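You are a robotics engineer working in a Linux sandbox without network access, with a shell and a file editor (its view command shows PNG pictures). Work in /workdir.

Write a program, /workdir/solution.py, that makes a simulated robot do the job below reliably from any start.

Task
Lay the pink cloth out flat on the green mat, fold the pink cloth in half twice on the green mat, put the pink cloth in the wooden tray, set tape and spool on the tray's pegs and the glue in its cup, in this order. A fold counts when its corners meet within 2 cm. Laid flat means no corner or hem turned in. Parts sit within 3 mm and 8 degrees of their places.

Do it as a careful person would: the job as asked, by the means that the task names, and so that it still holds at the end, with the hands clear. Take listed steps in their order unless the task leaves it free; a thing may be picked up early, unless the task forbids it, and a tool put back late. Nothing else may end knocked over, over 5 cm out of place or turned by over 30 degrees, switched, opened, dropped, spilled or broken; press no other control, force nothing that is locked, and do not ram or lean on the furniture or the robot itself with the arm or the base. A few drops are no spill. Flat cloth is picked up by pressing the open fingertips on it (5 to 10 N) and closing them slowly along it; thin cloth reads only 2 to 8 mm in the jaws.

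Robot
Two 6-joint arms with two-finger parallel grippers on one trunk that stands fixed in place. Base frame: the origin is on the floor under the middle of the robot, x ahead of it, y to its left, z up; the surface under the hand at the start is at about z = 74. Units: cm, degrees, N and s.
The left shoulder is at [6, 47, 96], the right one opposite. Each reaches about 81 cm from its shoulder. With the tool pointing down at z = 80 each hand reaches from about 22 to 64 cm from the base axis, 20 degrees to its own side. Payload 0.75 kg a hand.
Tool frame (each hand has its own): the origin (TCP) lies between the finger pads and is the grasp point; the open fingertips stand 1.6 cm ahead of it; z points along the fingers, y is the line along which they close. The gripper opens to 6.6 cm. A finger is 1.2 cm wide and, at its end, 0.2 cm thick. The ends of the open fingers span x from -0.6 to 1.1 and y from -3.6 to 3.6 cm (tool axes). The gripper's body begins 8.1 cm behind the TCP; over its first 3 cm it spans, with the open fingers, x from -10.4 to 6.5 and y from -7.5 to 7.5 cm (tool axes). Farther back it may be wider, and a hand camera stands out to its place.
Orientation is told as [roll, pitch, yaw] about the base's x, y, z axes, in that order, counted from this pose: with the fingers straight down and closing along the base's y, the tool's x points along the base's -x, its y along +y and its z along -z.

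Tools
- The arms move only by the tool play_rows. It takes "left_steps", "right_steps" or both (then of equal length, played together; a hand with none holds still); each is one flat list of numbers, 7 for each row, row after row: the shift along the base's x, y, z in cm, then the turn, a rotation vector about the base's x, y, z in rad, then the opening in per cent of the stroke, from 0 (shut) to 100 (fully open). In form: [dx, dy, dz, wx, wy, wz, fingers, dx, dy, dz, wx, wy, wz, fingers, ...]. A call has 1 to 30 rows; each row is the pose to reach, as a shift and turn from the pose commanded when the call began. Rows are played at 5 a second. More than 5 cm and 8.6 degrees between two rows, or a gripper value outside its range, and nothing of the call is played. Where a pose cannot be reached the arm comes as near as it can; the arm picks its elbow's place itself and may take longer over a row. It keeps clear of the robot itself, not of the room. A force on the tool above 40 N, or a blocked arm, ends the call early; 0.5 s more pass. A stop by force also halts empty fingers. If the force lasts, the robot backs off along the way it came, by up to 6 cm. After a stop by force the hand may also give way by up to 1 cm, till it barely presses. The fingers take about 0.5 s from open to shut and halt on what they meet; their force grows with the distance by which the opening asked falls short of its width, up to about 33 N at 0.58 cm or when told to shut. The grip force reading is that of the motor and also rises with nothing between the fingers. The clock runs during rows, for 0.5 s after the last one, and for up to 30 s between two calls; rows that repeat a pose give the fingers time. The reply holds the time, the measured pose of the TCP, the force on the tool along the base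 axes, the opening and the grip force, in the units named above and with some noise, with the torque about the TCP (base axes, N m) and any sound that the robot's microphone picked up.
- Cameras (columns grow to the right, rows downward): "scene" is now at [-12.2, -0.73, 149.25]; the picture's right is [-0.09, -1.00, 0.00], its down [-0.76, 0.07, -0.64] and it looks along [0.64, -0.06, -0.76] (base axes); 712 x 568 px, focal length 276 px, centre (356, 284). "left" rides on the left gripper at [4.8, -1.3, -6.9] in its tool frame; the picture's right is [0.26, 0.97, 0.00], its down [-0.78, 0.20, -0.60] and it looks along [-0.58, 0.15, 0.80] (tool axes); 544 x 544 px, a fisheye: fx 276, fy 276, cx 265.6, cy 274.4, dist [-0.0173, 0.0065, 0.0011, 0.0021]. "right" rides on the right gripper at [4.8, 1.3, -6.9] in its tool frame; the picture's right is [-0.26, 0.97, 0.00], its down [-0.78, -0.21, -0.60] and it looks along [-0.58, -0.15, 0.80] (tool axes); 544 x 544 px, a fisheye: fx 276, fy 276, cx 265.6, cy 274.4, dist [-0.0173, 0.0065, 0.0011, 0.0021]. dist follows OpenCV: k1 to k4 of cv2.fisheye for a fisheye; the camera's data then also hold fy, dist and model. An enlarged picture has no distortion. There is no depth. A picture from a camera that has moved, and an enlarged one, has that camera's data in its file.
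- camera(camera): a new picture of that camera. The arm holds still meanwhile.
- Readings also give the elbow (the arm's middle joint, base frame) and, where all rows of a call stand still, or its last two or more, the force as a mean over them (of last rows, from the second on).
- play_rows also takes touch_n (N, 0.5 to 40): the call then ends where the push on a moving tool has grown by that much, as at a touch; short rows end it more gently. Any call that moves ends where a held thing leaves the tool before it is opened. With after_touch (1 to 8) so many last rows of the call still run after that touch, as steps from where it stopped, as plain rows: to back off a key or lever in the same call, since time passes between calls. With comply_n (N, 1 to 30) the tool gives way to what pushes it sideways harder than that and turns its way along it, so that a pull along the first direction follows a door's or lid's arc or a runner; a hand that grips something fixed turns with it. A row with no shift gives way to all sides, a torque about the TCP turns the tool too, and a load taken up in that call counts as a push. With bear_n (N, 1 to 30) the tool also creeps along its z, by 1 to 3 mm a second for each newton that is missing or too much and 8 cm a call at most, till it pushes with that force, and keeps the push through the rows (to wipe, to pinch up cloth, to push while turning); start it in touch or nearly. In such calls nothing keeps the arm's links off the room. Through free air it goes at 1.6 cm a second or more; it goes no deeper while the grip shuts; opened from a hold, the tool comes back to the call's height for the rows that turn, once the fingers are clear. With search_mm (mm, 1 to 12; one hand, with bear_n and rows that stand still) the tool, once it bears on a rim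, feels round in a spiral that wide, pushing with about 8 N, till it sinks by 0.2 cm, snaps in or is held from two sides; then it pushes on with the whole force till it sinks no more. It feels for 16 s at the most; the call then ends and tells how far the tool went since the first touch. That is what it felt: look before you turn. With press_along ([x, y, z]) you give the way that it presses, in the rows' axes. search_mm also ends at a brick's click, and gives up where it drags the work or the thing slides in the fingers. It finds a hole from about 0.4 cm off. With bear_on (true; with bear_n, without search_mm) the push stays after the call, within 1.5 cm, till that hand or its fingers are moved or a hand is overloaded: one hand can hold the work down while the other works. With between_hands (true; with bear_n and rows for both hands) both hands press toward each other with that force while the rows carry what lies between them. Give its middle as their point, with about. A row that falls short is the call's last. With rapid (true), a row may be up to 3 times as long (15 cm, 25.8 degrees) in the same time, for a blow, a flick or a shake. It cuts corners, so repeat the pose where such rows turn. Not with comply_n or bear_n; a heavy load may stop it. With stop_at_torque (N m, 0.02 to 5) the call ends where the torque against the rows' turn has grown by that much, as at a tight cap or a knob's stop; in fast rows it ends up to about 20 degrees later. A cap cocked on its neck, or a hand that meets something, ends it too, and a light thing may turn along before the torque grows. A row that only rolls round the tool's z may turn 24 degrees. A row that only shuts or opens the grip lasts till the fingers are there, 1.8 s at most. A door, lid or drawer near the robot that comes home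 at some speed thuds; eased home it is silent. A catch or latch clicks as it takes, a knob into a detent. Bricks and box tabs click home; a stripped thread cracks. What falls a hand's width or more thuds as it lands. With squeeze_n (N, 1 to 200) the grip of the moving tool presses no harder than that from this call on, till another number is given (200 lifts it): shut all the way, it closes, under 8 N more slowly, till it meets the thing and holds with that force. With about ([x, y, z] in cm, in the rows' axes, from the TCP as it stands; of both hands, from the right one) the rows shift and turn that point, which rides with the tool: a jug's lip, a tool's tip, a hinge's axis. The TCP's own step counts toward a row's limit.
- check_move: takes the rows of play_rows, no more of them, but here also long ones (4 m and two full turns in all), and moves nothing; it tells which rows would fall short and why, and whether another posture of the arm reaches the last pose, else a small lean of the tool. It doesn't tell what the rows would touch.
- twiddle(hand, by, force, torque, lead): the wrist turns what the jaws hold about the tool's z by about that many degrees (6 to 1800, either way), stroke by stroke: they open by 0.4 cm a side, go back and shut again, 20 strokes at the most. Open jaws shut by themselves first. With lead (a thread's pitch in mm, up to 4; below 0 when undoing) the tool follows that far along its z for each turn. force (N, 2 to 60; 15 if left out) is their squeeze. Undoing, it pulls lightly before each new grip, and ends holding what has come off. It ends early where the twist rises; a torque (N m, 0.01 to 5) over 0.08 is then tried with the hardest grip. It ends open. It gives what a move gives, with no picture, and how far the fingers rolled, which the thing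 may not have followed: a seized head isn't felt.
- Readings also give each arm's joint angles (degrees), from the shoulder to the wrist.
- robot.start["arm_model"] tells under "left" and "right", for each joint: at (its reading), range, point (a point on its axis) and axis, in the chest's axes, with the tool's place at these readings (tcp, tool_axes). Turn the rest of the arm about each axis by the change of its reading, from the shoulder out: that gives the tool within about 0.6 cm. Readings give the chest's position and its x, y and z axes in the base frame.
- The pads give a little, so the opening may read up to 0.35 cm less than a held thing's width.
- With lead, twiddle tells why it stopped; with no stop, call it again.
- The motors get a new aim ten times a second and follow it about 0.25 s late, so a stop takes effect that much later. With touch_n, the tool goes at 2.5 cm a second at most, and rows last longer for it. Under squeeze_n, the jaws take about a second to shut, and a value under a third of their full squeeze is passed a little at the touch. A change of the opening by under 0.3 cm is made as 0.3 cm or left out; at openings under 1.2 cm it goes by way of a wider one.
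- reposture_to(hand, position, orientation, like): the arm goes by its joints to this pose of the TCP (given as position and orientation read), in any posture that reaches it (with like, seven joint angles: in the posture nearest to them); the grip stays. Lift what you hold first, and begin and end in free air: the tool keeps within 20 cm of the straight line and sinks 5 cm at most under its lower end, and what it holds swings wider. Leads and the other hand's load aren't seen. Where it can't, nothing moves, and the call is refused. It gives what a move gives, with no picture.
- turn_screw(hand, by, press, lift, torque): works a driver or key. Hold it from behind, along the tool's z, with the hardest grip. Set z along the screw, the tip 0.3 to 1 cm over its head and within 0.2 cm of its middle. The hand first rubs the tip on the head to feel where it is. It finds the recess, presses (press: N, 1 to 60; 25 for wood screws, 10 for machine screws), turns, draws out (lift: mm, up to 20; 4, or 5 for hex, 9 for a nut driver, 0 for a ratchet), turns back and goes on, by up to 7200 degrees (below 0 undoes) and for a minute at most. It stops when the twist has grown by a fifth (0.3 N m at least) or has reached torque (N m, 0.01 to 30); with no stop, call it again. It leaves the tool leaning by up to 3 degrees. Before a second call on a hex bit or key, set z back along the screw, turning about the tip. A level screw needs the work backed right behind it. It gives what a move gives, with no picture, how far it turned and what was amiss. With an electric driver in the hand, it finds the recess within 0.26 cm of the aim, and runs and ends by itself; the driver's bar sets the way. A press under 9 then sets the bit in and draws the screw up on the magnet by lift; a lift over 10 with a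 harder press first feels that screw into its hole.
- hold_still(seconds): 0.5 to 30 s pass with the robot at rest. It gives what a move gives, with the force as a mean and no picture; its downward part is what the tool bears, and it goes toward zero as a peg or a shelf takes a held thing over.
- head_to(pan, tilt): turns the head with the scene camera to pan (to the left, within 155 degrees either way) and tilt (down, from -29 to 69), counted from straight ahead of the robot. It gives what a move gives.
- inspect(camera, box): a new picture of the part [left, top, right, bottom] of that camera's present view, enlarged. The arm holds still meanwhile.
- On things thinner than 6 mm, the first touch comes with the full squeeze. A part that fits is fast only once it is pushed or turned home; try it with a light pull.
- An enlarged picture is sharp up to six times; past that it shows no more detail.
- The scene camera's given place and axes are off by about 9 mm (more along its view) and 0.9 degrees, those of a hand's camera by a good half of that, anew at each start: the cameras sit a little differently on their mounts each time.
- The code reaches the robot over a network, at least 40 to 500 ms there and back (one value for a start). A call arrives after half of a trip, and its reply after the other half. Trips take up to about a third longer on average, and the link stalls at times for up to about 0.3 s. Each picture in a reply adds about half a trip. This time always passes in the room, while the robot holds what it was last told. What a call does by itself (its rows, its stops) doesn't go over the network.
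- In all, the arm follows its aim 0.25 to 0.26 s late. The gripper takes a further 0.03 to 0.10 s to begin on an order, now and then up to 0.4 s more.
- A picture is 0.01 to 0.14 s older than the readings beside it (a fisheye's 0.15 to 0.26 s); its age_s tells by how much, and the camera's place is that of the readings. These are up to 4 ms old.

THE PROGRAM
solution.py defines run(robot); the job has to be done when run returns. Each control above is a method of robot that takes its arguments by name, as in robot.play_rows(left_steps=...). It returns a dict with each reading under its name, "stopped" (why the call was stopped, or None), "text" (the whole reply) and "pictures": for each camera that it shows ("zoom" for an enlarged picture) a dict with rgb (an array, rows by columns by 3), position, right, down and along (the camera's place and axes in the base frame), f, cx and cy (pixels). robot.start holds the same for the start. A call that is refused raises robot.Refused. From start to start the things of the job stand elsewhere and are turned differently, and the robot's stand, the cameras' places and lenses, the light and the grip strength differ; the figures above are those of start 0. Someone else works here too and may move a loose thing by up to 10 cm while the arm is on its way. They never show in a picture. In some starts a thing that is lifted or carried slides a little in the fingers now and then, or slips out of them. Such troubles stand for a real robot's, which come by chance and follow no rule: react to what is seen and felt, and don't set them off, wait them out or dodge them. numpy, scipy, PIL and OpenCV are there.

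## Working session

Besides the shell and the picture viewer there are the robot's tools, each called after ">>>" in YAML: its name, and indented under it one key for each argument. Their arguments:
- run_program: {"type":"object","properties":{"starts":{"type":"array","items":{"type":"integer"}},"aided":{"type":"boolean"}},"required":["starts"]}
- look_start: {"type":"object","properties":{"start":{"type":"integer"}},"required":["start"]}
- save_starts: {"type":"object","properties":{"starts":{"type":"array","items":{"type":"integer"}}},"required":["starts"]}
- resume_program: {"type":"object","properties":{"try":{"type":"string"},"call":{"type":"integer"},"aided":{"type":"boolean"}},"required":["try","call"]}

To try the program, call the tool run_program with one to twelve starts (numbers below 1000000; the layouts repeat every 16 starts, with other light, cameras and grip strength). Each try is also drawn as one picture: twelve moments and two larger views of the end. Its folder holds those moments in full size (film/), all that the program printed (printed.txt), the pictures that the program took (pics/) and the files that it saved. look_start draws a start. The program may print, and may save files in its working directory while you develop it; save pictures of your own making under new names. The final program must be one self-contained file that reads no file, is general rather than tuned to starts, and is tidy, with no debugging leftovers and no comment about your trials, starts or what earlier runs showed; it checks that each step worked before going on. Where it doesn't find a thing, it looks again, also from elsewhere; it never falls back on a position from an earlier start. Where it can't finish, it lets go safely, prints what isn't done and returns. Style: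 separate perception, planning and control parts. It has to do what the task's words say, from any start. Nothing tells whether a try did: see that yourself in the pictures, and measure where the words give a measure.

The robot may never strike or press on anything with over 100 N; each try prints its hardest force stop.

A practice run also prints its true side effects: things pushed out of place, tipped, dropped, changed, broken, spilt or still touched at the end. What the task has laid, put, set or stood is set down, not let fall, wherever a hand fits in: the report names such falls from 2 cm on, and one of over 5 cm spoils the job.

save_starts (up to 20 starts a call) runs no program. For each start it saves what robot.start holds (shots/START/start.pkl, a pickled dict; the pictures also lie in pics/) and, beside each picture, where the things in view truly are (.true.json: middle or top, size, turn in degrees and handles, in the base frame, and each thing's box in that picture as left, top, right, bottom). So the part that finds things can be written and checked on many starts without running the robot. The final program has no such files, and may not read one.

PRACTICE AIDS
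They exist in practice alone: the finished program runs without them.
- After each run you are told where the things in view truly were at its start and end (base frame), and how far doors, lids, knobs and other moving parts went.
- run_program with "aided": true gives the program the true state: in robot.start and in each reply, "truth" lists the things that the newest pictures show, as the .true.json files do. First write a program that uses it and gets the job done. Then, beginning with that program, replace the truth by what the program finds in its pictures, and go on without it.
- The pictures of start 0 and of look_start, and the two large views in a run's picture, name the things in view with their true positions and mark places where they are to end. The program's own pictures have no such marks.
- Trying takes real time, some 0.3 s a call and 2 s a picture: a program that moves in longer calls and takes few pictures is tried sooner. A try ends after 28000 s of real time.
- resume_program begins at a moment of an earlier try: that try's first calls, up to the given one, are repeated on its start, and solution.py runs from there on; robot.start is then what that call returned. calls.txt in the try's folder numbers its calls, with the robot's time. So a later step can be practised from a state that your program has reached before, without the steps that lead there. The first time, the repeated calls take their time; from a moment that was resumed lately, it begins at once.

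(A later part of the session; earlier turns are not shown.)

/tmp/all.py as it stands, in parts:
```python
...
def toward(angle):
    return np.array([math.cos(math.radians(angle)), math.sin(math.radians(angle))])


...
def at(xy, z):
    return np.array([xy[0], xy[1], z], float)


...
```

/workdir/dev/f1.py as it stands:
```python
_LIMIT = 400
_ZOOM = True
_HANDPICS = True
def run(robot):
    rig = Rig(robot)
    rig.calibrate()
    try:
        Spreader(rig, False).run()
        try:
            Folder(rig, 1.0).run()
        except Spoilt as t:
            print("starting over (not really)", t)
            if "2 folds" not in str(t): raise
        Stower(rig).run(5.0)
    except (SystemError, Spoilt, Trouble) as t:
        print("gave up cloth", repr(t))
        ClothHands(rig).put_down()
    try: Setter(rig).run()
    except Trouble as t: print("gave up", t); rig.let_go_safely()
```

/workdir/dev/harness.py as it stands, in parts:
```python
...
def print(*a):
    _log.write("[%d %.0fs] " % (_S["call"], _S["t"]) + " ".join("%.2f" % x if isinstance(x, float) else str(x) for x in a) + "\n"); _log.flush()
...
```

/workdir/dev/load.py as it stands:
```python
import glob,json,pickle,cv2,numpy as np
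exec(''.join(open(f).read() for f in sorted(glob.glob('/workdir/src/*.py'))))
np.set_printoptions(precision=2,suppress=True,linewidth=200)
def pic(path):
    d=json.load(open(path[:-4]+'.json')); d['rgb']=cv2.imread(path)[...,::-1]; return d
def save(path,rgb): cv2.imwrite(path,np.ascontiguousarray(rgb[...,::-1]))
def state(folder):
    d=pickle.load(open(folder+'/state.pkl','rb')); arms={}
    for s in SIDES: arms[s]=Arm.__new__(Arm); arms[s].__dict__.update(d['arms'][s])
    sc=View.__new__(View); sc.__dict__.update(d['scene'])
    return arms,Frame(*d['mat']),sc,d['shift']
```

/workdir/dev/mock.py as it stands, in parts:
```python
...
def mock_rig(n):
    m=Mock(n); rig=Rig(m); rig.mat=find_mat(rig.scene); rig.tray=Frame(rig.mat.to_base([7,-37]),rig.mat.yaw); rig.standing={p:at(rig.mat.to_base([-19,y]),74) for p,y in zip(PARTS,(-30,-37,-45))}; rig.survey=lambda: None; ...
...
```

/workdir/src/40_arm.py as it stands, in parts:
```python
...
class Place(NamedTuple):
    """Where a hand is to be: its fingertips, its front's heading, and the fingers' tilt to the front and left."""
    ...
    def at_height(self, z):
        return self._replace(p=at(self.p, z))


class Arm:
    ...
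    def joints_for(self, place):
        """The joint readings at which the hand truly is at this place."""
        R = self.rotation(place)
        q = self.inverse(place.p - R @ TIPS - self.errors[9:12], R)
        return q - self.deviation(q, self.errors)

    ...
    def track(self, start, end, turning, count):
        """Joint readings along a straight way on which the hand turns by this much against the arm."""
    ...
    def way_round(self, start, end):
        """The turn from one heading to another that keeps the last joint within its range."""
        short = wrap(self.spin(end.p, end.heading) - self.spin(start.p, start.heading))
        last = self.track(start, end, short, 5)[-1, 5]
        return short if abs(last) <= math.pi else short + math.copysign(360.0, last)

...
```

View /tmp/m.png

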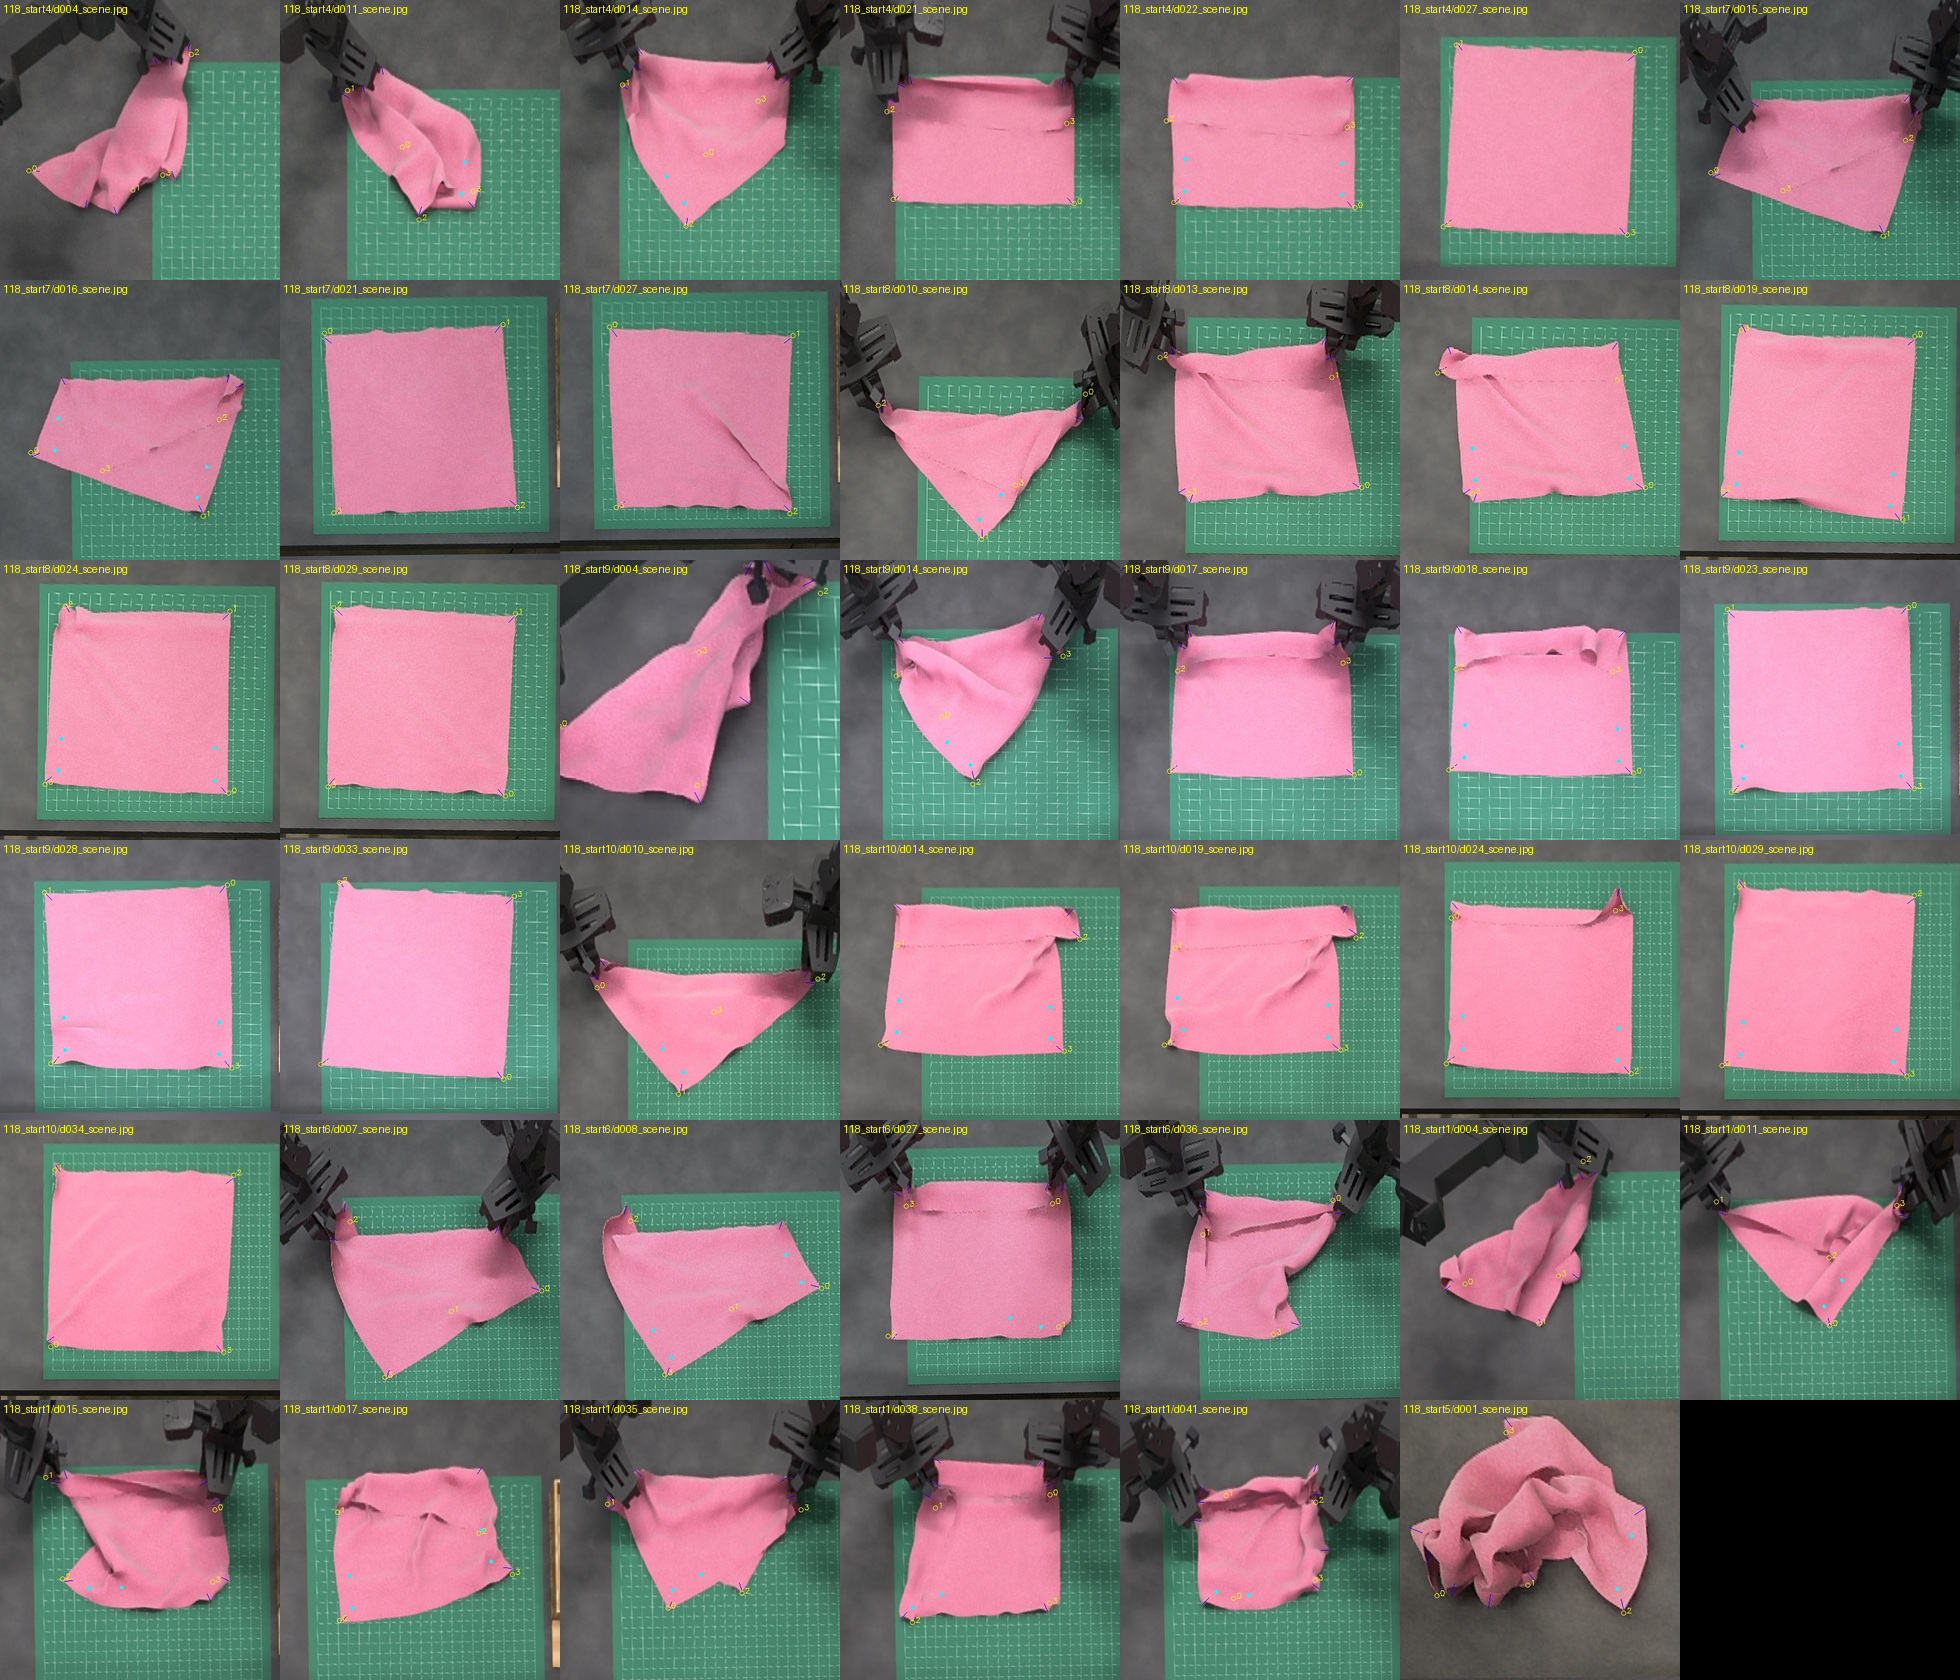

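```bash
cd /workdir; cat > /tmp/a.py <<'EOF'
exec(open('/workdir/dev/mock.py').read())
m,rig=mock_rig(0); a=rig.arms['left']; print(a.upper,a.fore,a.hand)
for r in (28,30,32,34,36,38,40,44): print(r,np.degrees(a.joints_for(Place(at(a.shoulder[:2]+r*toward(-30),74.2),-30))).round(), np.degrees(a.joints_for(Place(at(a.shoulder[:2]+r*toward(-30),79.2),-30))).round())
s=Place(np.array([45,27,76.]),175,0,-45); u=s.at_height(100); t=Place(np.array([27,-13,123.]),-35)
for x,y in ((s,u),(u,t)): print(np.degrees(a.track(x,y,a.way_round(x,y),7)).round())
EOF
python3 /tmp/a.py; awk '/STAGE run/{f=1} f' runs/118_start11/log.txt | cut -c1-250 | head -60
```

```text
30.578588914467584 30.00193327104105 19.973174509826922
28 [-30.  29. 125.  -0.  26.  -0.] [-30.  19. 124.   0.  37.   0.]
30 [-30.  31. 121.  -0.  29.  -0.] [-30.  22. 120.  -0.  38.  -0.]
32 [-30.  33. 116.   0.  31.   0.] [-30.  25. 115.  -0.  40.  -0.]
34 [-30.  35. 111.  -0.  33.   0.] [-30.  27. 111.  -0.  42.   0.]
36 [-30.  37. 107.   0.  36.  -0.] [-30.  30. 106.   0.  44.  -0.]
38 [-30.  40. 102.  -0.  38.   0.] [-30.  33. 101.  -0.  46.   0.]
40 [-30.  42.  97.   0.  41.   0.] [-30.  35.  96.  -0.  48.   0.]
44 [-30.  47.  86.  -0.  46.   0.] [-30.  41.  85.  -0.  53.   0.]
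[[-43.  63.  64.  34.  85. 129.]
 [-43.  59.  65.  34.  89. 131.]
 [-43.  54.  64.  34.  93. 134.]
 [-43.  51.  63.  34.  97. 136.]
 [-43.  48.  60.  34. 102. 140.]
 [-43.  45.  56.  35. 107. 143.]
 [-43.  44.  51.  37. 112. 148.]]
[[-43.  44.  51.  37. 112. 148.]
 [-45.  46.  33.  21. 120. 121.]
 [-46.  39.  32.   2. 111.  92.]
 [-49.  36.  31. -12. 101.  65.]
 [-54.  34.  30. -16.  89.  36.]
 [-62.  33.  30. -11.  72.   2.]
 [-70.  34.  31.  -0.  53. -35.]]
[277 487s] STAGE run [6.16, 6.19]
[278 487s] SURVEY Frame(origin=array([ 51.53, -42.89]), yaw=np.float64(-0.42933622306308045)) [('tape', array([-9.12, -0.53]), ([24.5, -34.2, 74.8], 0)), ('spool', array([-8.89, -2.67]), ([24.7, -44.7, 76.0], 0)), ('glue', array([ 0.09, -8.85]), ([33
[278 487s]   grasp tape Place(p=array([ 25.17, -35.03,  74.35]), heading=0, tilt=-20, roll=0.0) clear 2.61
[280 491s]    fit tape d048_tape.jpg refit [ 0.17  0.11 -0.  ] axis [0. 0.] local [-8.95 -0.42] z 74.00 truth ([24.5, -34.2, 74.8], 0)
[284 499s]   picked 5.29 Hold(foot=array([-0.06, -0.  ,  0.32]), axis=array([ 0.34,  0.  , -0.94]))
[286 502s]    tray (array([ 0.19, -0.06]), np.float64(0.1))
[286 502s]    fit tape d049_tape.jpg moved [-0.01 -0.02 -0.06] share 0.77 axis [1.14 0.01] local [-0.52 -0.12] z 76.82 truth ([33.2, -34.0, 77.7], 1)
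[289 508s]      sink None [ 0.05  0.02 -1.23] [-4.6, -0.3, 1.6] 5.29
[290 508s]    tray (array([ 0.03, -0.  ]), np.float64(0.0))
[290 508s]    fit tape d050_tape.jpg moved [-0.03 -0.01 -0.05] share 0.96 axis [ 1.71 -0.01] local [-0.01  0.01] z 75.37 truth ([33.7, -33.9, 76.3], 1)
[291 510s]      TIGHT -1.1 [array([ 34.58, -34.63,  74.92])]
[291 510s]   inserted True
[295 517s] SURVEY Frame(origin=array([ 51.51, -42.92]), yaw=np.float64(-0.30008928076019203)) [('tape', array([-0.04, -0.07]), ([33.6, -33.9, 75.3], 0)), ('spool', array([-8.88, -2.58]), ([24.7, -44.7, 76.0], 0)), ('glue', array([ 0.07, -8.78]), ([33
[295 517s]   grasp spool Place(p=array([ 25.29, -45.37,  74.6 ]), heading=0, tilt=-10, roll=0.0) clear 1.19
[297 521s]    fit spool d051_spool.jpg refit [ 0.2  -0.14 -0.01] axis [0. 0.] local [-8.69 -2.72] z 73.99 truth ([24.7, -44.7, 76.0], 0)
[301 530s]   picked 3.71 Hold(foot=array([-0.31, -0.  ,  0.55]), axis=array([ 0.17,  0.  , -0.98]))
[303 532s]    tray (array([ 0.2 , -0.14]), np.float64(0.04))
[303 532s]    fit spool d052_spool.jpg moved [ 0.16 -0.03 -0.09] share 0.64 axis [-0.44  0.12] local [-0.14  0.14] z 77.85 truth ([33.5, -42.0, 80.0], 0)
[308 543s]    STOP stopped in row 5 (right hand): the force on the tool changed by as much as was asked; the commanded pose now lies on the row's line, as far along as the tool got
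[308 543s]      sink stopped in row 5 (right hand): the force on the tool changed by as much as was asked; the commanded pose now lies on the row's line, as far along as the tool got [ 0.21 -0.04 -0.47] [-0.5, 1.0, 2.1] 3.71
[309 546s]    STOP stopped in row 3 (right hand): it sank and bears again, or is held from two sides; the commanded pose is now the measured one
[309 546s]    TEXT ['the right tool went since the first touch: [0.12, 0.13, -0.98]']
[310 546s]    tray (array([ 0.07, -0.03]), np.float64(0.07))
[310 546s]    fit spool d053_spool.jpg moved [-0.17 -0.01  0.22] share 0.44 axis [ 1.71 -0.01] local [0.09 0.12] z 76.57 truth ([34.2, -42.1, 78.6], 15)
[311 549s]      TIGHT -0.5 [array([ 34.26, -43.  ,  74.96])]
[311 549s]   inserted True
[315 555s] SURVEY Frame(origin=array([ 51.55, -42.96]), yaw=np.float64(-0.296800563235963)) [('tape', array([-0.02, -0.08]), ([33.7, -33.9, 75.3], 0)), ('spool', array([-0.  ,  0.05]), ([33.7, -42.1, 76.5], 0)), ('glue', array([ 0.03, -8.75]), ([33.7
[315 555s]   grasp glue Place(p=array([ 34.19, -59.62,  77.  ]), heading=0, tilt=0, roll=0.0) clear 3.10
[317 559s]    fit glue d054_glue.jpg refit [-0.04 -0.11 -0.  ] axis [0. 0.] local [-0.01 -8.86] z 74.00 truth ([33.7, -58.9, 78.7], 0)
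[323 573s]   picked 3.28 Hold(foot=array([-0.16, -0.  ,  2.94]), axis=array([ 0.,  0., -1.]))
[325 576s]    tray (array([ 0.27, -0.89]), np.float64(-1.75))
[325 576s]    fit glue d055_glue.jpg moved [-0.22 -0.02 -0.02] share 0.44 axis [0.43 0.07] local [ 0.02 -0.86] z 77.62 truth ([33.7, -51.4, 79.6], 22)
[328 583s]    STOP stopped in row 5 (right hand): the force on the tool passed its limit at 42 N (the readings are from after the stop); the commanded pose is now the measured one
[328 583s] setting: stopped in row 5 (right hand): the force on the tool passed its limit at 42 N (the readings are from after the stop); the commanded pose is now the measured one
[331 588s] SURVEY Frame(origin=array([ 51.73, -42.06]), yaw=np.float64(-2.0505427787968906)) [('tape', array([-0.02, -0.02]), ([34.1, -32.4, 75.3], 0)), ('spool', array([0.01, 0.13]), ([33.9, -40.6, 76.5], 0))]
[331 588s] setting: the glue is not in view
[333 590s] SURVEY Frame(origin=array([ 51.73, -42.06]), yaw=np.float64(-2.0590663295778504)) [('tape', array([-0.02, -0.  ]), ([34.1, -32.4, 75.3], 0)), ('spool', array([0.01, 0.13]), ([33.9, -40.6, 76.5], 0))]
[333 590s] setting: the glue is not in view
[335 592s] SURVEY Frame(origin=array([ 51.73, -42.07]), yaw=np.float64(-2.072536404699773)) [('tape', array([-0.02, -0.01]), ([34.1, -32.4, 75.3], 0)), ('spool', array([0.  , 0.14]), ([33.9, -40.6, 76.5], 0))]
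[335 592s] setting: the glue is not in view
[337 594s] SURVEY Frame(origin=array([ 51.73, -42.07]), yaw=np.float64(-2.0593298861281206)) [('tape', array([-0.02, -0.01]), ([34.1, -32.4, 75.3], 0)), ('spool', array([0.01, 0.14]), ([33.9, -40.6, 76.5], 0))]
[337 594s] setting: the glue is not in view
[338 596s] gave up not all parts are in their places
[340 599s] real time 727
```

```bash
cd /workdir; wc -l src/*.py dev/hooks.py dev/f1.py; cat dev/build.sh; cat src/10_base.py src/20_cloth_vision.py
```

```text
   298 src/10_base.py
   162 src/20_cloth_vision.py
   174 src/30_part_vision.py
   171 src/40_arm.py
   213 src/50_plan.py
    59 src/55_part_plan.py
   298 src/60_control.py
   321 src/70_spread.py
   169 src/75_fold.py
   107 src/90_parts.py
    33 src/95_job.py
    65 dev/hooks.py
    19 dev/f1.py
  2089 total
#!/bin/bash
cd /workdir; cat src/*.py dev/$1.py dev/harness.py > solution.py; python3 -m py_compile solution.py; python3 -m pyflakes solution.py 2>/dev/null | head
"""Spread, fold and stow a cloth, then set tape, spool and glue on the tray's fittings.

Parts: geometry, perception, arm model, planning, control, and the steps of the job.
Units are cm, degrees and N in the base frame; joint angles are in radians.
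"""
import copy
import itertools
import math
from typing import NamedTuple

import cv2
import numpy as np
from scipy.optimize import least_squares
from scipy.spatial.transform import Rotation

SIDES = ("left", "right")
OTHER = {"left": "right", "right": "left"}
SIGN = {"left": 1.0, "right": -1.0}
UP = np.array([0.0, 0.0, 1.0])
DOWNWARD = [0, 0, -1]

TABLE_Z = 74.0
MAT_Z = 74.2
MAT_HALF = 23.0                  # the mat's lines are 2 cm apart and end 2 cm inside its edge
CLOTH = 35.0                     # the side of the square cloth
STROKE = 6.6
TIP_AHEAD = 1.6                  # from the TCP to the fingertips
TIP_CORNER_X = 0.93              # tool x of the fingertip corner that the hand camera sees
TIPS = np.array([0.35, 0.0, TIP_AHEAD])
TOOL_DOWN = np.diag([-1.0, 1.0, -1.0])


class Trouble(Exception):
    """A step did not go as planned and has to be looked at again."""


class Spoilt(Exception):
    """The cloth has lost its shape or place and has to be spread out afresh."""


# ======================================================================== geometry

def norm(v):
    return float(np.linalg.norm(v))


def unit(v):
    return np.asarray(v, float) / max(norm(v), 1e-9)


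def wrap(angle, period=360.0):
    return (angle + period / 2) % period - period / 2


def bearing(v):
    return math.degrees(math.atan2(v[1], v[0]))


def toward(angle):
    return np.array([math.cos(math.radians(angle)), math.sin(math.radians(angle))])


def cross2(a, b):
    return a[..., 0] * b[..., 1] - a[..., 1] * b[..., 0]


def at(xy, z):
    return np.array([xy[0], xy[1], z], float)


def turn(axes, angles):
    return Rotation.from_euler(axes, angles, degrees=True).as_matrix()


def turn_by(vector):
    return Rotation.from_rotvec(vector).as_matrix()


def turn_vector(matrix):
    return Rotation.from_matrix(matrix).as_rotvec()


class Frame(NamedTuple):
    """A place and heading on the table."""
    origin: np.ndarray
    yaw: float

    def to_base(self, local):
        return np.asarray(local, float) @ turn("z", self.yaw)[:2, :2].T + self.origin

    def to_local(self, xy):
        return (np.asarray(xy, float)[..., :2] - self.origin) @ turn("z", self.yaw)[:2, :2]


class View:
    """A picture with its camera's lens and pose."""

    def __init__(self, picture):
        self.rgb = np.ascontiguousarray(picture["rgb"])
        self.p = np.array(picture["position"], float)
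        axes = np.array([picture["right"], picture["down"], picture["along"]], float).T
        self.R = Rotation.from_matrix(axes).as_matrix()
        self.f = float(picture["f"])
        self.centre = np.array([picture["cx"], picture["cy"]], float) - 0.5
        fisheye = picture.get("model") == "fisheye"
        self.lens = [*np.asarray(picture["dist"], float)[::-1], 1.0] if fisheye else None

    def posed(self, p, R):
        view = copy.copy(self)
        view.p, view.R = p, R
        return view

    def rays(self, pixels):
        m = (np.asarray(pixels, float) - self.centre) / self.f
        radius = np.maximum(np.linalg.norm(m, axis=-1, keepdims=True), 1e-9)
        angle = np.arctan(radius)
        if self.lens is not None:
            for _ in range(8):
                angle = radius / np.polyval(self.lens, angle * angle)
        return np.concatenate([m / radius * np.sin(angle), np.cos(angle)], -1) @ self.R.T

    def on_level(self, pixels, z):
        rays = self.rays(pixels)
        return (self.p + rays * ((z - self.p[2]) / np.minimum(rays[..., 2:], -1e-3)))[..., :2]

    def pixels(self, points):
        q = (np.asarray(points, float) - self.p) @ self.R
        if self.lens is None:
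            return q[..., :2] / np.maximum(q[..., 2:], 1e-3) * self.f + self.centre
        radius = np.maximum(np.linalg.norm(q[..., :2], axis=-1, keepdims=True), 1e-9)
        angle = np.arctan2(radius, q[..., 2:])
        return q[..., :2] / radius * angle * np.polyval(self.lens, angle * angle) * self.f + self.centre

    def shows(self, points):
        """Which points lie within the picture, and within a fisheye's circle."""
        pixels = self.pixels(points)
        inside = np.all((pixels > 4) & (pixels < np.array(self.rgb.shape[1::-1]) - 5), -1)
        return inside & (self.lens is None or np.linalg.norm(pixels - self.centre, axis=-1) < 1.05 * self.f)

    def sample(self, image, points):
        uv = self.pixels(points).astype(np.float32)
        return cv2.remap(image, uv[..., 0], uv[..., 1], cv2.INTER_LINEAR)


class TopView:
    """A square of one level, redrawn from above: far is up and left is left."""

    def __init__(self, view, centre, half, z, cell=0.1):
        self.corner, self.cell = np.asarray(centre[:2], float) + half, cell
        steps = np.arange(int(2 * half / cell)) * cell
        x, y = np.meshgrid(self.corner[0] - steps, self.corner[1] - steps, indexing="ij")
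        self.points = np.stack([x, y, np.full_like(x, z)], -1)
        self.rgb = view.sample(view.rgb, self.points)

    def to_base(self, pixels):
        return self.corner - np.asarray(pixels, float)[..., ::-1] * self.cell

    def to_pixels(self, xy):
        return ((self.corner - np.asarray(xy, float)[..., :2]) / self.cell)[..., ::-1]


# ======================================================================== perception: mat and fingers

def colour_mask(rgb, hues, saturation, value, blur=1.0):
    """Pixels with a hue (0 to 180, may wrap round) in this range and enough colour and light."""
    h, s, v = cv2.split(cv2.cvtColor(cv2.GaussianBlur(rgb, (0, 0), blur), cv2.COLOR_RGB2HSV))
    within = (h.astype(int) - hues[0]) % 180 <= (hues[1] - hues[0]) % 180
    return (within & (s >= saturation) & (v >= value)).astype(np.uint8)


def disc(size):
    return cv2.getStructuringElement(cv2.MORPH_ELLIPSE, (size, size))


def largest_contour(mask):
    contours, _ = cv2.findContours(mask, cv2.RETR_EXTERNAL, cv2.CHAIN_APPROX_NONE)
    return max(contours, key=cv2.contourArea) if contours else None


def mat_mask(rgb):
    return cv2.morphologyEx(colour_mask(rgb, (66, 95), 45, 35, 1.5), cv2.MORPH_CLOSE, disc(5))


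def line_points(rgb):
    """Points on the mat's bright lines, with the lines' directions, in pixels."""
    light = np.log(cv2.GaussianBlur(rgb[..., :2].astype(np.float32).sum(2), (0, 0), 1.3) + 8)
    gx, gy = (cv2.Sobel(light, cv2.CV_32F, *order) / 8 for order in ((1, 0), (0, 1)))
    xx, xy, yy = (cv2.Sobel(light, cv2.CV_32F, *order) / 4 for order in ((2, 0), (1, 1), (0, 2)))
    spread = np.hypot((xx - yy) / 2, xy)
    across, along = (xx + yy) / 2 - spread, (xx + yy) / 2 + spread
    angle = 0.5 * np.arctan2(-2 * xy, yy - xx)
    offset = -(gx * np.cos(angle) + gy * np.sin(angle)) / np.minimum(across, -1e-6)
    crest = (across < -0.008) & (np.abs(along) < -0.25 * across) & (np.abs(offset) < 0.55)
    v, u = np.nonzero(crest & (cv2.erode(mat_mask(rgb), disc(11)) > 0))
    keep = slice(None, None, max(1, len(u) // 2000))
    v, u = v[keep], u[keep]
    normal = np.c_[np.cos(angle[v, u]), np.sin(angle[v, u])]
    return np.c_[u, v] + normal * offset[v, u][:, None], normal[:, ::-1] * [1, -1]


def fit_grid(view, yaw, rough):
    """Camera pose from the mat's lines.

    Returns the camera's axes in the mat's frame, its place over the mat's middle modulo the
    2 cm pitch, and its height; None if too few lines fit. With rough, the given axes may be
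    several degrees off.
    """
    pixels, tangents = line_points(view.rgb)
    to_mat = turn("z", -yaw)
    rays = view.rays(pixels) @ to_mat.T
    planes = np.cross(rays, view.rays(pixels + tangents) @ to_mat.T)
    steep = rays[:, 2] < -0.4
    rays, planes = rays[steep], planes[steep] / np.linalg.norm(planes[steep], axis=1, keepdims=True)
    if len(rays) < 150:
        return None

    def slant(w):
        turned = planes @ turn_by(w).T
        return turned[:, :2][np.arange(len(turned)), np.abs(turned[:, :2]).argmin(1)]

    w = np.zeros(3)
    for scale in (0.1, 0.03) if rough else ():
        w = least_squares(lambda w: np.r_[slant(w), 0.3 * w], w, loss="cauchy", f_scale=scale).x
    straight = np.abs(slant(w)) < 0.12
    axis = np.abs((planes @ turn_by(w).T)[straight, :2]).argmax(1)
    rays = rays[straight]
    if min(axis.sum(), (1 - axis).sum()) < 50:
        return None
    weight = rays[:, 2] ** 2

    def slopes(w):
        turned = rays @ turn_by(w).T
        return turned[np.arange(len(rays)), axis] / -turned[:, 2]

    def misses(x):
        return wrap(x[5] * slopes(x[:3]) + x[3:5][axis] + 1.0, 2.0) * weight

    height = view.p[2] - MAT_Z
    heights = height + np.arange(-1.0, 1.0, 0.015) * (2.5 + 0.03 * height)
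    waves = np.exp(1j * np.pi * heights[:, None] * slopes(w)) * weight
    sums = np.stack([waves[:, axis == k].sum(1) for k in (0, 1)], 1)
    best = np.abs(sums).sum(1).argmax()
    x = np.r_[w, 1.0 - np.angle(sums[best]) / np.pi, heights[best]]
    for scale in (0.2, 0.05):
        x = least_squares(misses, x, loss="cauchy", f_scale=scale).x
    if np.mean(np.abs(misses(x)) / weight < 0.15) < 0.8:
        return None
    return turn_by(x[:3]) @ to_mat @ view.R, x[3:5], x[5]


def find_mat(view):
    """The mat's frame, from its far and side edges: the robot may hide the near one."""
    top = TopView(view, (50.0, 0.0), 60.0, MAT_Z, 0.15)
    contour = largest_contour(cv2.morphologyEx(mat_mask(top.rgb), cv2.MORPH_OPEN, disc(15)))
    if contour is None or cv2.contourArea(contour) * top.cell ** 2 < 1.5 * MAT_HALF ** 2:
        return None
    edge = top.to_base(contour[:, 0]).astype(np.float32)
    box = cv2.boxPoints(cv2.minAreaRect(edge))
    axes = Frame(np.zeros(2), wrap(bearing(box[1] - box[0]), 90.0))
    local = axes.to_local(edge)
    middle = [local[:, 0].max() - MAT_HALF, (local[:, 1].max() + local[:, 1].min()) / 2]
    return Frame(axes.to_base(middle), axes.yaw)


def locate_on_mat(view, mat):
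    """The view with the camera pose that the mat's lines and edges give, or None."""
    fit = fit_grid(view, mat.yaw, rough=True)
    if fit is None:
        return None
    R, phase, height = fit
    guess = mat.to_local(view.p)
    guess = guess + wrap(phase - guess, 2.0)
    pixels = np.mgrid[4:view.rgb.shape[1]:4, 4:view.rgb.shape[0]:4].reshape(2, -1).T
    green = mat_mask(view.rgb)[pixels[:, 1], pixels[:, 0]] > 0
    lit = green | (view.rgb[pixels[:, 1], pixels[:, 0]].max(1) > 45)
    ground = view.posed(at(guess, height), R).on_level(pixels[lit], 0.0)
    shifts = np.array(list(itertools.product((-4.0, -2.0, 0.0, 2.0, 4.0), repeat=2)))
    wrong = [np.sum((np.abs(ground + s).max(1) < MAT_HALF) != green[lit]) + 3 * s @ s for s in shifts]
    place = mat.to_base(guess + shifts[np.argmin(wrong)])
    return view.posed(at(place, MAT_Z + height), turn("z", mat.yaw) @ R)


def find_fingertips(view):
    """Pixels of the two open fingertips' corners; the view is posed in the tool frame."""
    light = np.log(cv2.GaussianBlur(view.rgb[..., 1], (0, 0), 0.8).astype(np.float32) + 12)
    light = np.clip((light - 2.4) * 80, 0, 255).astype(np.uint8)
    tips = []
    for sign in (-1, 1):
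        corner = np.array([TIP_CORNER_X, sign * STROKE / 2, TIP_AHEAD])
        start = view.pixels(corner).round().astype(int) - 55
        window = light[start[1]:start[1] + 110, start[0]:start[0] + 110]
        _, dark = cv2.threshold(window, 0, 1, cv2.THRESH_BINARY_INV + cv2.THRESH_OTSU)
        edge = largest_contour(dark)[:, 0] + start
        outward = unit(view.pixels(corner + [0.1, -0.05 * sign, 0.05]) - view.pixels(corner))
        reach = edge @ outward
        tips.append(edge[reach > reach.max() - 1.0].mean(0) + 1.5 * outward)
    return np.array(tips)


# ======================================================================== perception: cloth

CLOTH_Z = MAT_Z + 0.3


class Corner(NamedTuple):
    xy: np.ndarray
    inward: np.ndarray
    angle: float


def cloth_mask(rgb):
    return cv2.morphologyEx(colour_mask(rgb, (156, 3), 45, 70), cv2.MORPH_OPEN, disc(3))


def wrinkle_map(top):
    """From 0 where the cloth's shade is even to 1 at wrinkles and at the edges of layers; NaN off the cloth."""
    inside = cv2.erode(cloth_mask(top.rgb), disc(7)).astype(np.float32)
    shade = np.log(top.rgb[..., 1:].mean(2, dtype=np.float32) + 10.0)
    shade = cv2.GaussianBlur(shade * inside, (0, 0), 2.0) / np.maximum(cv2.GaussianBlur(inside, (0, 0), 2.0), 1e-3)
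    return np.where(inside > 0, np.clip((np.hypot(*np.gradient(shade, top.cell)) - 0.05) / 0.12, 0.0, 1.0), np.nan)


class Outline:
    """The cloth's silhouette on the table, as evenly spaced points, counter-clockwise."""
    PITCH = 0.2

    def __init__(self, points, top):
        self.top, self.wrinkles = top, None
        if cv2.contourArea(points.astype(np.float32), oriented=True) < 0:
            points = points[::-1]
        loop = np.vstack([points, points[:1]])
        run = np.r_[0.0, np.cumsum(np.linalg.norm(np.diff(loop, axis=0), axis=1))]
        steps = np.arange(0.0, run[-1], self.PITCH)
        self.points = np.c_[np.interp(steps, run, loop[:, 0]), np.interp(steps, run, loop[:, 1])]
        self.area = cv2.contourArea(self.points.astype(np.float32))
        self.middle = cv2.minAreaRect(self.points.astype(np.float32))[0] * np.ones(2)

    def depth(self, xy):
        """How far inside the outline a point lies; below zero outside."""
        return cv2.pointPolygonTest(self.points.astype(np.float32), (float(xy[0]), float(xy[1])), True)

    def roughness(self, points, margin):
        """The share of wrinkled cloth between these points and within a margin round them."""
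        if self.wrinkles is None:
            self.wrinkles = wrinkle_map(self.top)
        ring = np.array([margin * toward(angle) for angle in range(0, 360, 45)])
        hull = cv2.convexHull(self.top.to_pixels(np.vstack([point + ring for point in points])).astype(np.int32))
        values = self.wrinkles[cv2.fillConvexPoly(np.zeros(self.wrinkles.shape, np.uint8), hull, 1) > 0]
        return float(np.nanmean(values)) if np.isfinite(values).any() else 1.0

    def legs(self, length):
        k = int(length / self.PITCH)
        return np.roll(self.points, -k, 0) - self.points, np.roll(self.points, k, 0) - self.points

    def angles(self, length):
        ahead, behind = self.legs(length)
        return np.degrees(np.arctan2(cross2(ahead, behind), (ahead * behind).sum(1))) % 360.0

    def corner_at(self, index):
        ahead = self.legs(3.5)[0][index]
        angle = self.angles(3.5)[index]
        return Corner(self.points[index], toward(bearing(ahead) + angle / 2), angle)

    def corners(self, widest=135.0):
        angles = (self.angles(1.2) + self.angles(2.6)) / 2
        least = np.min([np.roll(angles, k) for k in range(-10, 11)], 0)
        return [self.corner_at(i) for i in np.nonzero((angles == least) & (angles < widest))[0]]

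    def farthest(self, score):
        """The corner at the point with the highest score."""
        return self.corner_at(int(np.argmax(score(self.points))))

    def holds(self, other, margin):
        """Whether another outline lies within this one, but for a margin."""
        return min(self.depth(point) for point in other.points[::5]) > -margin


def find_cloth(view, centre, half, z=CLOTH_Z):
    top = TopView(view, centre, half, z)
    contour = largest_contour(cloth_mask(top.rgb))
    if contour is None or cv2.contourArea(contour) * top.cell ** 2 < 40.0:
        return None
    return Outline(top.to_base(cv2.approxPolyDP(contour, 1.0, True)[:, 0]), top)


class Hem(NamedTuple):
    """Two corners that look like the ends of one hem; the cloth lies to the left of the way between them."""
    first: Corner
    second: Corner
    doubt: float


def find_hems(outline):
    hems = []
    for first, second in itertools.permutations(outline.corners(), 2):
        chord = second.xy - first.xy
        outside = cross2(outline.points - first.xy, unit(chord)).max()
        slants = (wrap(bearing(first.inward) - bearing(chord) - 45.0),
                  wrap(bearing(second.inward) - bearing(chord) - 135.0))
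        inside = -outline.depth(first.xy + chord / 2)
        if CLOTH - 11.0 < norm(chord) < CLOTH + 2.5 and max(outside, inside) < 4.5 and max(np.abs(slants)) < 45.0:
            doubt = (abs(norm(chord) - CLOTH) + outside + max(inside, 0.0) + sum(np.abs(slants)) / 15.0
                     + (abs(first.angle - 90.0) + abs(second.angle - 90.0)) / 15.0)
            hems.append(Hem(first, second, doubt))
    return sorted(hems, key=lambda hem: hem.doubt)


def hem_line(hem):
    """A point on a hem near its start, and the hem's direction; the corners themselves may be curled."""
    n = len(hem)
    if n < 40:
        return None
    return np.median(hem[12:min(45, n // 2)], 0), unit(hem[-n // 4:-n // 10].mean(0) - hem[n // 10:n // 4].mean(0))


def crossing(first, second, default):
    if first is None or second is None or abs(cross2(first[1], second[1])) < 0.5:
        return default
    return first[0] + first[1] * cross2(second[0] - first[0], second[1]) / cross2(first[1], second[1])


class Sheet:
    """An outline taken as a rectangle: its corners are far left, near left, near right and far right."""
    DIAGONALS = np.array([[1, 1], [-1, 1], [-1, -1], [1, -1]])

    def __init__(self, outline, frame):
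        self.outline = outline
        local = frame.to_local(outline.points)
        ends = np.array([np.argmax(local @ way) for way in self.DIAGONALS])
        hems = np.split(np.roll(outline.points, -ends[0], 0), (ends[1:] - ends[0]) % len(local))
        self.corners = np.array([crossing(hem_line(hems[k - 1][::-1]), hem_line(hems[k]), outline.points[ends[k]])
                                 for k in range(4)])
        chords = np.roll(self.corners, -1, 0) - self.corners
        self.middles = self.corners + chords / 2                  # left, near, right, far
        self.inwards = np.array([toward(bearing(chord) + 90.0) for chord in chords])
        self.sides = np.linalg.norm(chords, axis=1)
        self.diagonals = np.linalg.norm(self.corners[:2] - self.corners[2:], axis=1)
        self.chamfers = np.array([-outline.depth(corner) for corner in self.corners])
        self.dents = np.array([((hem[15:-15] - middle) @ inward).max(initial=0.0)
                               for hem, middle, inward in zip(hems, self.middles, self.inwards)])
        self.extent = np.abs(local).max()
        self.cover = outline.area / CLOTH ** 2

    def edge_middle(self, k):
        """The point of the outline half way between two corners."""
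        offsets = self.outline.points - self.middles[k]
        score = np.abs(cross2(self.inwards[k], offsets)) + 0.1 * np.abs(offsets @ self.inwards[k])
        return self.middles[k] + self.inwards[k] * (offsets[score.argmin()] @ self.inwards[k])

    def flaw_as_open(self):
        """The worst departure from an open, flat cloth; up to 1 is good."""
        return max((1.0 - self.cover) / 0.05, (CLOTH - self.sides.min()) / 1.3, self.dents.max() / 1.3,
                   (CLOTH * math.sqrt(2) - self.diagonals.min()) / 1.8, self.chamfers.max() / 1.4)

    def flaw_as_folded(self, folds):
        """The worst departure from a cloth folded this often; a layer that misses its mate makes a side longer."""
        long = (self.sides > self.sides.mean()) & (folds == 1)
        excess = self.sides - np.where(long, CLOTH, CLOTH / 2)
        return max(excess.max() / 1.0, -excess.min() / 1.8, abs(self.diagonals[0] - self.diagonals[1]) / 2.5,
                   self.dents.max() / 1.5, self.chamfers.max() / 1.8, abs(self.cover * 2 ** folds - 1.0) / 0.09)
```

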